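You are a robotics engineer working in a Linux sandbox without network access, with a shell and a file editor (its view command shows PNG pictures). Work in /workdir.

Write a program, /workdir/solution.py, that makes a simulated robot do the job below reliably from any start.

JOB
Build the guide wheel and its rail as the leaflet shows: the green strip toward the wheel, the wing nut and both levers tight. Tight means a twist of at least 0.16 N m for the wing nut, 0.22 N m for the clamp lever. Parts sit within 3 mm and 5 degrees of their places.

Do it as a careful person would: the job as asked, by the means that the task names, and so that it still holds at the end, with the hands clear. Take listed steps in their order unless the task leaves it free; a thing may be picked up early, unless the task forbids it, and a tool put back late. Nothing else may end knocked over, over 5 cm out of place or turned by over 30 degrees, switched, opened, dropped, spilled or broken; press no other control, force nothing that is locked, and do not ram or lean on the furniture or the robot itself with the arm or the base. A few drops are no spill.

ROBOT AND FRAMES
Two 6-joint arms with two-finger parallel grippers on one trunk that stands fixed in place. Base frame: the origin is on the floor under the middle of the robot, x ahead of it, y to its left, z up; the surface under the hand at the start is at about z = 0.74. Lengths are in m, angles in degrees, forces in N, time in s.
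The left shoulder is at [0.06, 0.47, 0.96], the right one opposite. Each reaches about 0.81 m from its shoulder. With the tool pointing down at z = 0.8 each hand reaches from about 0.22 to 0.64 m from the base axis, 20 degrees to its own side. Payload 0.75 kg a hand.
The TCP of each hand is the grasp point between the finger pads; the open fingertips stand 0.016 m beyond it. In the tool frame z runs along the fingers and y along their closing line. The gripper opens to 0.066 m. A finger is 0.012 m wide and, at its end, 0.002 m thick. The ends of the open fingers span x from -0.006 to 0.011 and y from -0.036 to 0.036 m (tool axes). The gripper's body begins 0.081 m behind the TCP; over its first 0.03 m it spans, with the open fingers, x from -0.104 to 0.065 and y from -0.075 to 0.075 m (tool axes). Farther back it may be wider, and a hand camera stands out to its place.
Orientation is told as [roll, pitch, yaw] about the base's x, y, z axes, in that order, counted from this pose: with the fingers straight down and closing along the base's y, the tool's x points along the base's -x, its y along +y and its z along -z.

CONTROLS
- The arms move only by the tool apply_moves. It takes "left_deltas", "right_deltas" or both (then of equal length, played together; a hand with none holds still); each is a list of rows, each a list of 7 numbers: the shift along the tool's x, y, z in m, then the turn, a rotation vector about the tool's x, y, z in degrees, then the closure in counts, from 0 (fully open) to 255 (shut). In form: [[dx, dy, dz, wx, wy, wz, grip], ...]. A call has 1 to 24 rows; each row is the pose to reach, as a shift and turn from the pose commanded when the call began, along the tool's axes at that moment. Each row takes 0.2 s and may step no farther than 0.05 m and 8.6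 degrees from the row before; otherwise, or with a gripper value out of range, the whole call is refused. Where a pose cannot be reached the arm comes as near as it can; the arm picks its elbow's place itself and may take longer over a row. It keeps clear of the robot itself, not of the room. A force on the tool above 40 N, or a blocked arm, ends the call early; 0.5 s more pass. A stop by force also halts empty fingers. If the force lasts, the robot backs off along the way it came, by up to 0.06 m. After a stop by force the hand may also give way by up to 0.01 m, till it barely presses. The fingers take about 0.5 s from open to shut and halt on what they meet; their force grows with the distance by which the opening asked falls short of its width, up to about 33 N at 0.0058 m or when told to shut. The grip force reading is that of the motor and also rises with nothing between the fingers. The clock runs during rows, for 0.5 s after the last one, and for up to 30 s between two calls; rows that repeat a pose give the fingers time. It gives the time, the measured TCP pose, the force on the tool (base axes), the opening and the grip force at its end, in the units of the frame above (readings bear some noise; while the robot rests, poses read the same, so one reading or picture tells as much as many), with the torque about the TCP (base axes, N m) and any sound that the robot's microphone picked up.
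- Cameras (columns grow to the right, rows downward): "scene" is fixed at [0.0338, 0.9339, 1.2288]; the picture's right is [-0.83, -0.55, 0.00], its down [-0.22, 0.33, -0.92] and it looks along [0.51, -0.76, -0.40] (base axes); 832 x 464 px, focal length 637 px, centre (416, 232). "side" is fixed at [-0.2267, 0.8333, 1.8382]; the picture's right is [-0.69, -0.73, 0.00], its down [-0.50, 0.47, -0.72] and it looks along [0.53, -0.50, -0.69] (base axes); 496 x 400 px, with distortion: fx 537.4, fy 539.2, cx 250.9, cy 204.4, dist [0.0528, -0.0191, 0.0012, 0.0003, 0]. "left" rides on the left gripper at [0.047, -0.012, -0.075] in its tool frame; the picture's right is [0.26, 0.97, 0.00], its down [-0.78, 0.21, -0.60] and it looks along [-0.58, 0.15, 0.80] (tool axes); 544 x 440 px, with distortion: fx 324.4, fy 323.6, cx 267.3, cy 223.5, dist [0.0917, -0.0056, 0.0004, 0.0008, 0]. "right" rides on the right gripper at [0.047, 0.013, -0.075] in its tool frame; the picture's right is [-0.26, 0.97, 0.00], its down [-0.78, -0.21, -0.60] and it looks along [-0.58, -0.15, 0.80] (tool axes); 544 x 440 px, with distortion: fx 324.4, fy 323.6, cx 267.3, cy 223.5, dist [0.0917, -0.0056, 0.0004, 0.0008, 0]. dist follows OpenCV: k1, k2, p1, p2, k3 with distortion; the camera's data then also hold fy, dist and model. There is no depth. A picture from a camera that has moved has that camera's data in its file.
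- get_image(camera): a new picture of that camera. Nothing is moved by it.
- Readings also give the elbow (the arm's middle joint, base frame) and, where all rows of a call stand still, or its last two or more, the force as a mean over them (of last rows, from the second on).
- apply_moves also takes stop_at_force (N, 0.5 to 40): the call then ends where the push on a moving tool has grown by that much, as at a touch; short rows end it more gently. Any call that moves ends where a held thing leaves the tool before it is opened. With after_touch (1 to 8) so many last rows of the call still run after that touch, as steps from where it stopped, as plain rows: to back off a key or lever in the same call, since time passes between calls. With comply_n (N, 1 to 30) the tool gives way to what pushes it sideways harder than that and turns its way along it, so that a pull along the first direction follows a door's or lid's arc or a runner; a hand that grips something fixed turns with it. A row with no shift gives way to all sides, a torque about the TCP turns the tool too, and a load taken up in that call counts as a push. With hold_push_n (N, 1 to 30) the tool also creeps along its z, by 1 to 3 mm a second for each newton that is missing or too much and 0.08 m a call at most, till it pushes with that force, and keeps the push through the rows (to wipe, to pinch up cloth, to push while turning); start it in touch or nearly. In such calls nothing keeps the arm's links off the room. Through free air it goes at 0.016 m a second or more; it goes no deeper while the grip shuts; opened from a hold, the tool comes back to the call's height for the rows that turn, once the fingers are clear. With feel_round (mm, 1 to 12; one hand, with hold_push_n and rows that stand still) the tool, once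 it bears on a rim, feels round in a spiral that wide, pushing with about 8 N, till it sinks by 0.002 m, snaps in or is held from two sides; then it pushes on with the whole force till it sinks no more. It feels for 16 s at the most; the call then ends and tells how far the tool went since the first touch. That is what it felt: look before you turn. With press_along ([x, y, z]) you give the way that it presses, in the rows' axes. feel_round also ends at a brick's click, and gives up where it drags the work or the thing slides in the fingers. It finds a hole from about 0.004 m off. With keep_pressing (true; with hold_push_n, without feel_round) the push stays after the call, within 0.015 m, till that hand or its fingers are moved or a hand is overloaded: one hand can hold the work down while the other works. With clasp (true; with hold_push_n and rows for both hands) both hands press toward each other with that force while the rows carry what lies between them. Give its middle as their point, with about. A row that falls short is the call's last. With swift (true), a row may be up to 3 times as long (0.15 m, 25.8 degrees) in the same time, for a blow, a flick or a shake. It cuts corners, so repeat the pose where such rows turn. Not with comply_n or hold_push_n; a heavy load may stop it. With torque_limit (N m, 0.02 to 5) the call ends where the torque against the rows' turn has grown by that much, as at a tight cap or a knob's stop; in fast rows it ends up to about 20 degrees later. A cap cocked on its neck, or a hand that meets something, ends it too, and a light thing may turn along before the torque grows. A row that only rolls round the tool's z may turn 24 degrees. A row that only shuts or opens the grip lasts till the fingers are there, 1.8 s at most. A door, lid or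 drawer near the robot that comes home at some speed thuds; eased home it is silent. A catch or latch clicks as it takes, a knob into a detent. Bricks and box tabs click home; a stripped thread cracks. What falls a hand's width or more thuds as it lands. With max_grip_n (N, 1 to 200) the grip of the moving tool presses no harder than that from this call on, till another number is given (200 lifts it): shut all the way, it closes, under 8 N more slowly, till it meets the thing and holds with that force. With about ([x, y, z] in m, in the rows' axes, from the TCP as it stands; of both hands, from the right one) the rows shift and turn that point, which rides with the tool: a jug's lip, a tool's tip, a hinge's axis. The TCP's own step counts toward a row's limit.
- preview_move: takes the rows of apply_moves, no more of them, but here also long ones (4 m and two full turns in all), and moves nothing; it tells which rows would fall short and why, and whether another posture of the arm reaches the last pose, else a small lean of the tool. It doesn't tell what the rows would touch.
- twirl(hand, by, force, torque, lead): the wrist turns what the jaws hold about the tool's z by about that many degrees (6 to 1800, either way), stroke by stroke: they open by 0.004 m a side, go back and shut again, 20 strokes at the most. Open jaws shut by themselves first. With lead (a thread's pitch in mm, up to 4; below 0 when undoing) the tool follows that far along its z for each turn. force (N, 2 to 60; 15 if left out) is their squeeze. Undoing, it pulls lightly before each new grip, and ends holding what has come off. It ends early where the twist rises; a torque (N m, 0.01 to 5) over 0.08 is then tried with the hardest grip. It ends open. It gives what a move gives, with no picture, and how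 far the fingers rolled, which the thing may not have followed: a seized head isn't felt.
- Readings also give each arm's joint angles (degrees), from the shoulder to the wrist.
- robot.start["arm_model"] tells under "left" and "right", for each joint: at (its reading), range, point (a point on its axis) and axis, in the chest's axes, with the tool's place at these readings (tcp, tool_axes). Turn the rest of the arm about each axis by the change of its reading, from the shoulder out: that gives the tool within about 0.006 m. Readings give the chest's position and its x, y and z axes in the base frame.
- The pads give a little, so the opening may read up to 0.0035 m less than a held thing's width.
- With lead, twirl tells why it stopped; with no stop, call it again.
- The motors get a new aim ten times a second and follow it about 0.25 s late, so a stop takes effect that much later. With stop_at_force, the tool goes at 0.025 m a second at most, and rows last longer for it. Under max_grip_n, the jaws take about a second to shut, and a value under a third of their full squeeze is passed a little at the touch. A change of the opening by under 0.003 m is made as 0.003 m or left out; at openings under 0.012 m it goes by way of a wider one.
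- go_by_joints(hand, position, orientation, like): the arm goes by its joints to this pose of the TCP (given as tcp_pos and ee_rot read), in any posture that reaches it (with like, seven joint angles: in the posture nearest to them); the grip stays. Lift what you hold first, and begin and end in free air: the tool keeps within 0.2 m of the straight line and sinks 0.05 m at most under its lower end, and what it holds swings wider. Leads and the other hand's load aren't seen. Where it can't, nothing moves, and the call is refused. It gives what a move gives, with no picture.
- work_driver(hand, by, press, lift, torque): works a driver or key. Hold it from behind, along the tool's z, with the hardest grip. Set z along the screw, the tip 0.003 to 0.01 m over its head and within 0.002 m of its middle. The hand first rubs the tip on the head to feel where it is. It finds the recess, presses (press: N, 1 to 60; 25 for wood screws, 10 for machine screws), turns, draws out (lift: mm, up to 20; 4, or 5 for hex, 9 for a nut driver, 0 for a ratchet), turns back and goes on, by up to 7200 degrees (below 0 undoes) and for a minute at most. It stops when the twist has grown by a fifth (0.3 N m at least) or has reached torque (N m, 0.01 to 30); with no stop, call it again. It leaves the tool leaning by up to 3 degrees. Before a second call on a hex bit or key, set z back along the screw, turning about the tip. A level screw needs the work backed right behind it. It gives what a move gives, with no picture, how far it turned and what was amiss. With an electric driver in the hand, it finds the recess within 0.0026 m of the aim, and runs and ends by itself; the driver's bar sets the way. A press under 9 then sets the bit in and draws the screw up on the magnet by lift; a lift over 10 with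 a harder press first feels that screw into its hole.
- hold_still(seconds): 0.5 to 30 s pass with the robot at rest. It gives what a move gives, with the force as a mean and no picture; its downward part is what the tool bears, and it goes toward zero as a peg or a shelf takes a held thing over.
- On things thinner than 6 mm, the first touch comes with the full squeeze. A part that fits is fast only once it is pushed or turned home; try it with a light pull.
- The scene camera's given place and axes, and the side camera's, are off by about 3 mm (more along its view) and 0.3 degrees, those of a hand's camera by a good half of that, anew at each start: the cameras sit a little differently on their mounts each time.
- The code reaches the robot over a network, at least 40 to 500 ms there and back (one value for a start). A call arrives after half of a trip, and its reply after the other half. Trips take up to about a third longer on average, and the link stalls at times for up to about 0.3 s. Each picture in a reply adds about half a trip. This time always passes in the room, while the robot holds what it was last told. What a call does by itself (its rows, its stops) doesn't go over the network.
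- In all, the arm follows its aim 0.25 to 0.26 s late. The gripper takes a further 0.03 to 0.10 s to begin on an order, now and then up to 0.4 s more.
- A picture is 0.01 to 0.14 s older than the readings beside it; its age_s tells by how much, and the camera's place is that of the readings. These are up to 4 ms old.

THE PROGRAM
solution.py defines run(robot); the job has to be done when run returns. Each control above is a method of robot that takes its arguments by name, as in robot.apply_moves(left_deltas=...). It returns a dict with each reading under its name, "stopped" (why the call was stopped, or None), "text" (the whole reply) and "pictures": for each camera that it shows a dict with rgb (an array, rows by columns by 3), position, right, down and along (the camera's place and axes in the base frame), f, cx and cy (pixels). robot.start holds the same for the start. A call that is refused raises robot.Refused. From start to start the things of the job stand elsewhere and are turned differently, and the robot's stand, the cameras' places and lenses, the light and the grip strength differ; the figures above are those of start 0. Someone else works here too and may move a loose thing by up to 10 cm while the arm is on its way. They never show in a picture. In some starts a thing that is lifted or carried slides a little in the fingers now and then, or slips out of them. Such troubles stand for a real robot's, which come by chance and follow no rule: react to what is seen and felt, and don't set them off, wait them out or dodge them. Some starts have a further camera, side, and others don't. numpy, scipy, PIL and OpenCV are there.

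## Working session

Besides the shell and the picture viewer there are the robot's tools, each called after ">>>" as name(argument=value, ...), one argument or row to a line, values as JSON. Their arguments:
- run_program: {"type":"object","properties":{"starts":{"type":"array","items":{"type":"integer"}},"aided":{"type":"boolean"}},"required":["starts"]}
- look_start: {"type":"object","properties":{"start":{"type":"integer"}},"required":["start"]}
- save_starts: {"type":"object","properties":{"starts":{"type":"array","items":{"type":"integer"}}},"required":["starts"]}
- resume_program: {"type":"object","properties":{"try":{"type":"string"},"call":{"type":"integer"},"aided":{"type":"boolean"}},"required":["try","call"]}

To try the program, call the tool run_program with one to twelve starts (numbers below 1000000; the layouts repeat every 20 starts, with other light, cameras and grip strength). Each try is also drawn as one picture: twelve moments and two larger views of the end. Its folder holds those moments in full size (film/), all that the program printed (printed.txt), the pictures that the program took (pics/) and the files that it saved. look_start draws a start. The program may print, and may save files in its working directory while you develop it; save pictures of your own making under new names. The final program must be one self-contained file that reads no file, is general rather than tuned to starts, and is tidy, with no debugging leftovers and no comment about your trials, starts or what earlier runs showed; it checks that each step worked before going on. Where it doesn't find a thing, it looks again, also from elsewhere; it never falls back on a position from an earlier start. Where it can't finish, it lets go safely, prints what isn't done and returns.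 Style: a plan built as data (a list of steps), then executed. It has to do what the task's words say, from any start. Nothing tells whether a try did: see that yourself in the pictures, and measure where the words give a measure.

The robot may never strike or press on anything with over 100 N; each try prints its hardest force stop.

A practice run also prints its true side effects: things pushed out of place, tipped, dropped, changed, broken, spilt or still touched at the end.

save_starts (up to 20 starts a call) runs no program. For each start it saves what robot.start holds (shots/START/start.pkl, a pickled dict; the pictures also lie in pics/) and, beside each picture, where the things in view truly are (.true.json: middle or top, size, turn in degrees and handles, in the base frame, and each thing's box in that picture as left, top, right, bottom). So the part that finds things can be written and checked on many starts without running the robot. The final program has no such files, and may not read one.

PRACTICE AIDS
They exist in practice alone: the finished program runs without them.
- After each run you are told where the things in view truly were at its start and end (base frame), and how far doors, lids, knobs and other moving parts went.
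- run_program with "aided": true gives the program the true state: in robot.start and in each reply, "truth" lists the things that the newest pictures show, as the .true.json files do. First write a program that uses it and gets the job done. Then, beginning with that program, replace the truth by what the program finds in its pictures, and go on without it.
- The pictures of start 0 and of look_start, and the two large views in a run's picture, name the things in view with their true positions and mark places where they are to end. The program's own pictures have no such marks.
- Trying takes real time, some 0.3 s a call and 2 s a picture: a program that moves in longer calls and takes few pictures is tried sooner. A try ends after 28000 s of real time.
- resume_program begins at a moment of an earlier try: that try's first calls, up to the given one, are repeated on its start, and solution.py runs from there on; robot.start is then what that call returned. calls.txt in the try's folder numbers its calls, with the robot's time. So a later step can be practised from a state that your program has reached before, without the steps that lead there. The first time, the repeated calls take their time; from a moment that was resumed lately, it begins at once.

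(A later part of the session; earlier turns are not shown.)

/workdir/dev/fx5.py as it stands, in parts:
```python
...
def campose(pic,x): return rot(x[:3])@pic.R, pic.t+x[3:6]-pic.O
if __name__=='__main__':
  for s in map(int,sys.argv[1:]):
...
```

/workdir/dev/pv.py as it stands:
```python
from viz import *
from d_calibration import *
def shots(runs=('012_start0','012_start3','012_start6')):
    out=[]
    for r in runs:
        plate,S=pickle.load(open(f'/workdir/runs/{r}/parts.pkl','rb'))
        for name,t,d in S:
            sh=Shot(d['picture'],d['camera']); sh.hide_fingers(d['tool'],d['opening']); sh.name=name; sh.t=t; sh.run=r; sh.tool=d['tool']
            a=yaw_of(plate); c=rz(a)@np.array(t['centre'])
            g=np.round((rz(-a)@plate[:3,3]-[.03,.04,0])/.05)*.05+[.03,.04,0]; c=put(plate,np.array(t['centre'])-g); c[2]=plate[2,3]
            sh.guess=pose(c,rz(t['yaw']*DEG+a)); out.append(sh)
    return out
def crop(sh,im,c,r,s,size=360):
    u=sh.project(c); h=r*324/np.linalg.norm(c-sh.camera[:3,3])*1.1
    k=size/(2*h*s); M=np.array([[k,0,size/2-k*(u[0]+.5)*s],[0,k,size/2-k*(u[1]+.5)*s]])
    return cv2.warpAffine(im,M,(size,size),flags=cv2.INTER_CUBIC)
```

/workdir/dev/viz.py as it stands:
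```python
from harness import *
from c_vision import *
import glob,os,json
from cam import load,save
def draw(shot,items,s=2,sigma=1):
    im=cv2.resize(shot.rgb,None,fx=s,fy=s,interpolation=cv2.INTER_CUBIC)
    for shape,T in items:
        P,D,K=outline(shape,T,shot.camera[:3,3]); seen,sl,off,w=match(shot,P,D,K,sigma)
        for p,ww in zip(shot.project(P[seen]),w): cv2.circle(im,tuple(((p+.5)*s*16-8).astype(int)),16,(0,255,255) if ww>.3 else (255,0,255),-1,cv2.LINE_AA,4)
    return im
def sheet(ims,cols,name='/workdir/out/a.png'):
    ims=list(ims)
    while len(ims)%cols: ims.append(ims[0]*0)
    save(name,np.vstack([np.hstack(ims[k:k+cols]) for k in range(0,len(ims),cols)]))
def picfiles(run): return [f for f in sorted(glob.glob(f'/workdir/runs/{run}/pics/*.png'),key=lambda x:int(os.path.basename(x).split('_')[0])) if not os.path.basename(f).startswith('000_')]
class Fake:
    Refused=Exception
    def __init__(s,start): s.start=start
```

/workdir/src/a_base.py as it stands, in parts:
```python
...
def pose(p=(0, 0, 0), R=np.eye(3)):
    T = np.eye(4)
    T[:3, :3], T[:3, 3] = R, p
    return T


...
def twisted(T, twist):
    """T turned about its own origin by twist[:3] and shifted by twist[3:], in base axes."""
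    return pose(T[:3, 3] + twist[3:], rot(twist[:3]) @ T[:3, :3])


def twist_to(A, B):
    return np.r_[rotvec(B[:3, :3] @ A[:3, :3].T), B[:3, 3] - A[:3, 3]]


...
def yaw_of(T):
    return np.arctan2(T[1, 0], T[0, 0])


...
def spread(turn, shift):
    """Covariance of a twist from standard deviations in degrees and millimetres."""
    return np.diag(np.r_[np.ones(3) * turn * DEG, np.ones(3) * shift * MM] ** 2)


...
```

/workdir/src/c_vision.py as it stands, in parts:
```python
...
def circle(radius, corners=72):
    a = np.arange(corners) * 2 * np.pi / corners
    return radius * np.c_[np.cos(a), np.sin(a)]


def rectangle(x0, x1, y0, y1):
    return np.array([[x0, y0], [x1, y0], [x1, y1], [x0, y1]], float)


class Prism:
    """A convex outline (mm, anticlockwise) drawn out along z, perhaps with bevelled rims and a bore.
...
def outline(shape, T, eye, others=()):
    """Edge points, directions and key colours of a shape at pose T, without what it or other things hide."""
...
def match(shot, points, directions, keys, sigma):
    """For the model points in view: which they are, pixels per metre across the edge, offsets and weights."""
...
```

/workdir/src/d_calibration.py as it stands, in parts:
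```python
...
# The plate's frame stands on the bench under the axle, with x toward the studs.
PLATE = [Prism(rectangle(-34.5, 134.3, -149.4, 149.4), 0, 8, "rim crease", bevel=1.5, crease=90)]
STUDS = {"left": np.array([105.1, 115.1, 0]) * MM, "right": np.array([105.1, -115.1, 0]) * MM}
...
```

View /workdir/out/a.png

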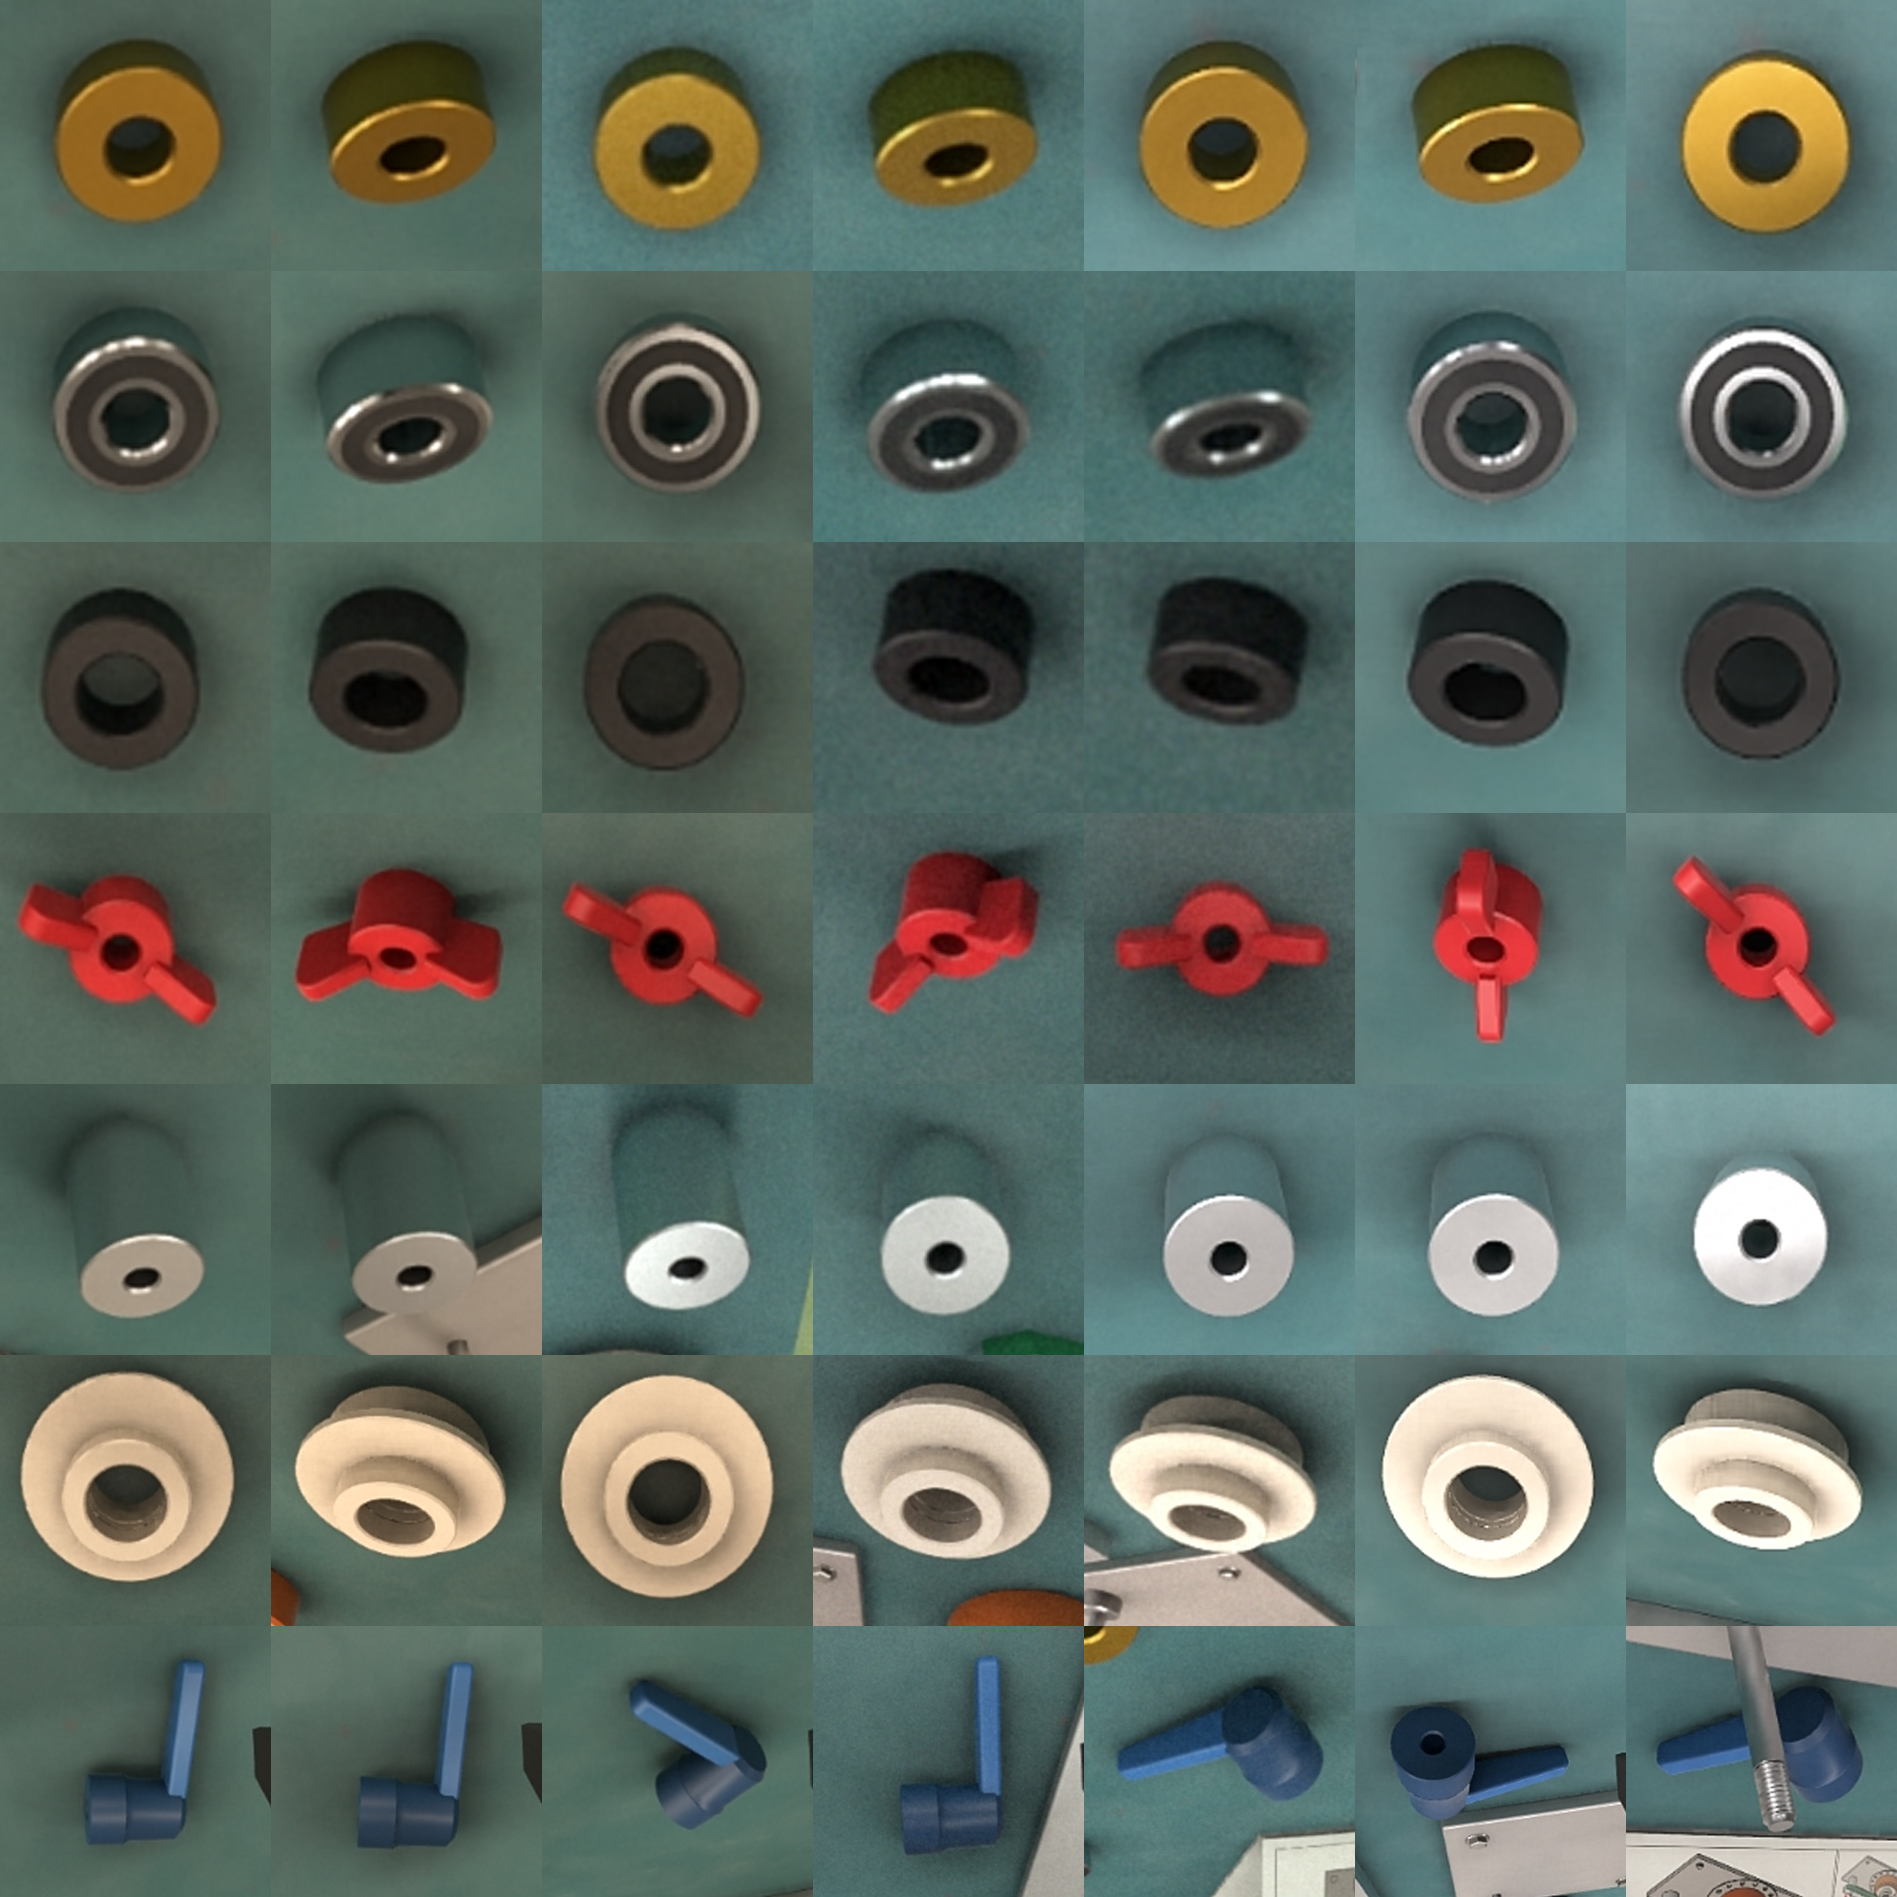

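```bash
cd /workdir; cat > dev/dims.py <<'E'
from pv import *
from scipy.spatial import cKDTree
RED=(1,0,0); GREY=(.4,.4,.4)
TOP="rim crease bore"; ALL="rim crease bore foot sides"
SIDEWAYS=pose(R=rx(np.pi/2))
def wing(d,s):
    c=np.array([[d['x0'],d['z0']],[d['x1'],d['z1']],[d['x2'],d['z2']],[d['x3'],d['z3']]])
    return Prism(c,-d['t'],d['t'],"rim foot sides",(.8,-.8,0),bevel=1,at=pose(R=rz(s*np.pi)@rx(np.pi/2)))
M={
'bush':(dict(r=16,h=14,b=6.5,cr=60),lambda d:[Prism(circle(d['r']),0,d['h'],TOP,RED,d['b'],1,d['cr']),Prism(circle(d['r']),0,d['h'],"foot sides",(0,0,-1),d['b'],1)]),
'bearing':(dict(r=16,h=16,b=6.5,cr=60,r1=13.7,r2=9),lambda d:[Prism(circle(d['r']),0,d['h'],TOP,RED,d['b'],1,d['cr']),Prism(circle(d['r1']),d['h']-.1,d['h'],TOP,(-1,0,0),d['r2'])]),
'spacer':(dict(r=12,h=12,b=6.5,cr=60),lambda d:[Prism(circle(d['r']),0,d['h'],"crease bore",RED,d['b'],.7,d['cr']),Prism(circle(d['r']),0,d['h'],"rim foot sides",(0,-.6,-.6),d['b'],.7)]),
'sleeve':(dict(r=16.5,h=42,b=4.7,cr=60),lambda d:[Prism(circle(d['r']),0,d['h'],TOP,RED,d['b'],.7,d['cr'])]),
'tyre':(dict(r=54,h=36,b=36,bv=3),lambda d:[Prism(circle(d['r']),0,d['h'],"rim foot sides bore",(1,0,-.5),d['b'],d['bv'])]),
'hub':(dict(r0=35,r1=44,z0=20,z1=24,r2=25,h=38,b=16.5),lambda d:[Prism(circle(d['r0']),0,d['z0'],"foot sides",RED,d['b'],1),Prism(circle(d['r1']),d['z0'],d['z1'],"rim foot sides",RED,d['b'],1),Prism(circle(d['r2']),d['z1'],d['h'],TOP,RED,d['b'],1,60)]),
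'disc':(dict(r0=80,z0=3,r1=30,z1=6,r2=14,h=50,b=6.5),lambda d:[Prism(circle(d['r0']),0,d['z0'],"rim crease",RED,d['b'],.5,80),Prism(circle(d['r1']),d['z0'],d['z1'],"crease",RED,d['b'],.5,80),Prism(circle(d['r2']),d['z1'],d['h'],"crease bore",RED,d['b'],1,60)]),
'nut':(dict(r=12,h=16,b=4.3,x0=11,z0=5,x1=27,z1=11,x2=23,z2=27,x3=7,z3=18,t=2.8),lambda d:[Prism(circle(d['r']),0,d['h'],"rim foot sides",(.8,-.8,0),d['b'],1),Prism(circle(d['r']),0,d['h'],"crease bore",RED,d['b'],1),wing(d,0),wing(d,1)]),
'rail':(dict(l=150,w0=-12.5,w1=12.5,h=16,s=115,b=4.7,g=22.5,gl=130,gh=16),lambda d:[Prism(rectangle(-d['l'],d['l'],d['w0'],d['w1']),0,d['h'],"rim crease",RED,0,.7,70),
   Prism([[-d['l'],d['w1']],[d['l'],d['w1']],[d['gl'],d['g']],[-d['gl'],d['g']]],0,d['gh'],"rim foot sides",(-.3,1,-1))]+[Prism(circle(d['b']+1),d['h']-.1,d['h'],"bore",RED,d['b'],at=pose([s*d['s']*MM,0,0])) for s in(1,-1)]),
}
def run(name,S,M=M,fixed=(),its=(3,2,1.5,1,1,.8,.8),cov=spread([.3,.3,15],[4,4,1.5]),sd0=2.):
    d0,make=M[name]; d=dict(d0); keys=[k for k in d if k not in fixed]; n=len(keys); L=[s for s in S if s.name==name]
    for s in L:
        starts=[s.guess] if name!='rail' else [s.guess@pose([0,-.005,0]),s.guess@pose(R=rz(np.pi))@pose([0,-.005,0])]
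        f=max((Fit(s,make(d),g,cov,10) for g in starts),key=lambda f:f.support); s.T=f.pose; s.score=f.score
    print(name,'start scores',np.sort([s.score for s in L]).round(2)); L=[s for s in L if s.score>.25]
    for sig in its:
        sd=np.array([30. if k=='cr' else sd0 for k in keys]); H=np.diag(sd**-2); b=np.array([d0[k]-d[k] for k in keys])/sd**2; back=[]
        for s in L:
            same=[t for t in L if t.t==s.t and t.run==s.run]; mean=twisted(s.T,np.median([twist_to(s.T,t.T) for t in same],0))
            if name!='lever':
                mean=pose([*mean[:2,3],s.guess[2,3]],rz(yaw_of(mean)))
            prior=np.linalg.inv(spread([.25,.25,1],[.6,.6,1.0]))
            eye=s.camera[:3,3]; P,D,K=outline(make(d),s.T,eye); seen,sl,off,w=match(s,P,D,K,sig); P=P[seen]; K=K[seen]; Jd=[]
            for k in keys:
                e=dict(d); e[k]+=.02; Q,_,K2=outline(make(e),s.T,eye); dist,i=cKDTree(np.c_[Q,K2]).query(np.c_[P,K]); Jd.append(((Q[i]-P)*sl).sum(1)/.02*(dist<1e-4))
            Jd=np.array(Jd).T; Jp=np.c_[np.cross(P-s.T[:3,3],sl),sl]; w=w/max(sig,1)**2
            A=np.linalg.inv(Jp.T*w@Jp+prior); B=Jp.T*w@Jd; g=Jp.T*w@off+prior@twist_to(s.T,mean)
            H+=Jd.T*w@Jd-B.T@A@B; b+=Jd.T*w@off-B.T@A@g; back.append((A,B,g)); s.score=w.sum()*max(sig,1)**2/len(w)
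        x=np.linalg.solve(H,b)
        for k,v in zip(keys,x): d[k]+=v
        for s,(A,B,g) in zip(L,back): s.T=twisted(s.T,A@(g-B@x))
    print('  ',{k:round(float(v),1) for k,v in d.items()},'sd',np.sqrt(np.diag(np.linalg.inv(H))).round(2),'score %.2f'%np.mean([s.score for s in L]))
    E=[]
    for s in L:
        f=Fit(s,make(d),s.guess if name not in('rail','lever') else s.T,cov,8); s.F=f.pose
    for s in L:
        same=[t for t in L if t.t==s.t and t.run==s.run]; E.append(np.r_[(s.F[:3,3]-np.mean([t.F[:3,3] for t in same],0)),s.F[:3,3]-s.guess[:3,3]]*1e3)
    print('   scatter',np.std(E,0)[:3],'vs truth',np.mean(E,0)[3:],np.std(E,0)[3:])
    return L,make(d)
if __name__=='__main__':
    S=shots(); ims=[]
    for n in sys.argv[1:]:
        L,shape=run(n,S); r=max(np.abs(p.corners).max() for p in shape)*1.35+.004
        for i in np.linspace(0,len(L)-1,5).astype(int): s=L[i]; ims.append(crop(s,draw(s,[(shape,s.T)],4),put(s.T,[0,0,.012]),r,4,380))
    sheet(ims,5)
E
time python3 dev/dims.py bush bearing spacer sleeve nut
```

```text
bush start scores [0.48 0.53 0.54 0.57 0.59 0.6  0.6  0.63 0.63 0.65 0.66 0.67 0.67]
   {'r': 15.8, 'h': 13.0, 'b': 6.3, 'cr': 52.0} sd [0.06 0.21 0.05 5.33] score 0.66
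   scatter [0.35 0.61 0.39] vs truth [ 0.68  0.23 -0.16] [0.75 0.81 0.41]
bearing start scores [0.35 0.38 0.38 0.4  0.43 0.43 0.49 0.49 0.51 0.51 0.51 0.51 0.54 0.58]
   {'r': 15.5, 'h': 14.3, 'b': 6.2, 'cr': 92.3, 'r1': 13.4, 'r2': 8.8} sd [0.06 0.34 0.06 7.38 0.05 0.05] score 0.54
   scatter [0.44 0.28 0.38] vs truth [ 0.93  0.33 -0.02] [0.81 0.5  0.39]
spacer start scores [0.51 0.56 0.58 0.65 0.66 0.66 0.67 0.69 0.69 0.72 0.74]
   {'r': 12.0, 'h': 10.9, 'b': 6.2, 'cr': 45.7} sd [0.05 0.18 0.06 7.72] score 0.71
   scatter [0.39 0.59 0.36] vs truth [-0.23 -0.2  -0.41] [1.47 1.38 0.91]
sleeve start scores [0.55 0.61 0.62 0.63 0.64 0.64 0.65 0.66 0.66 0.66 0.67 0.67 0.67 0.69 0.69 0.71 0.71 0.71 0.71 0.71 0.72 0.73 0.74 0.74 0.75]
   {'r': 16.5, 'h': 39.9, 'b': 4.4, 'cr': 48.2} sd [0.06 0.24 0.04 5.97] score 0.68
   scatter [0.58 0.27 0.41] vs truth [ 0.49 -0.38  0.01] [1.07 1.12 0.51]
nut start scores [0.36 0.37 0.38 0.39 0.39 0.4  0.42 0.44 0.46 0.5  0.51 0.52 0.54 0.58 0.6 ]
   {'r': 12.0, 'h': 14.2, 'b': 4.2, 'x0': 13.9, 'z0': 5.1, 'x1': 23.9, 'z1': 9.9, 'x2': 22.9, 'z2': 25.3, 'x3': 4.0, 'z3': 16.0, 't': 3.0} sd [0.06 0.24 0.05 0.35 0.34 0.1  0.32 0.12 0.3  0.12 0.34 0.06] score 0.60
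   scatter [0.38 0.74 0.38] vs truth [-0.39 -0.9  -0.32] [1.21 1.36 0.49]
real	0m39.448s
user	0m37.030s
sys	0m2.525s
```

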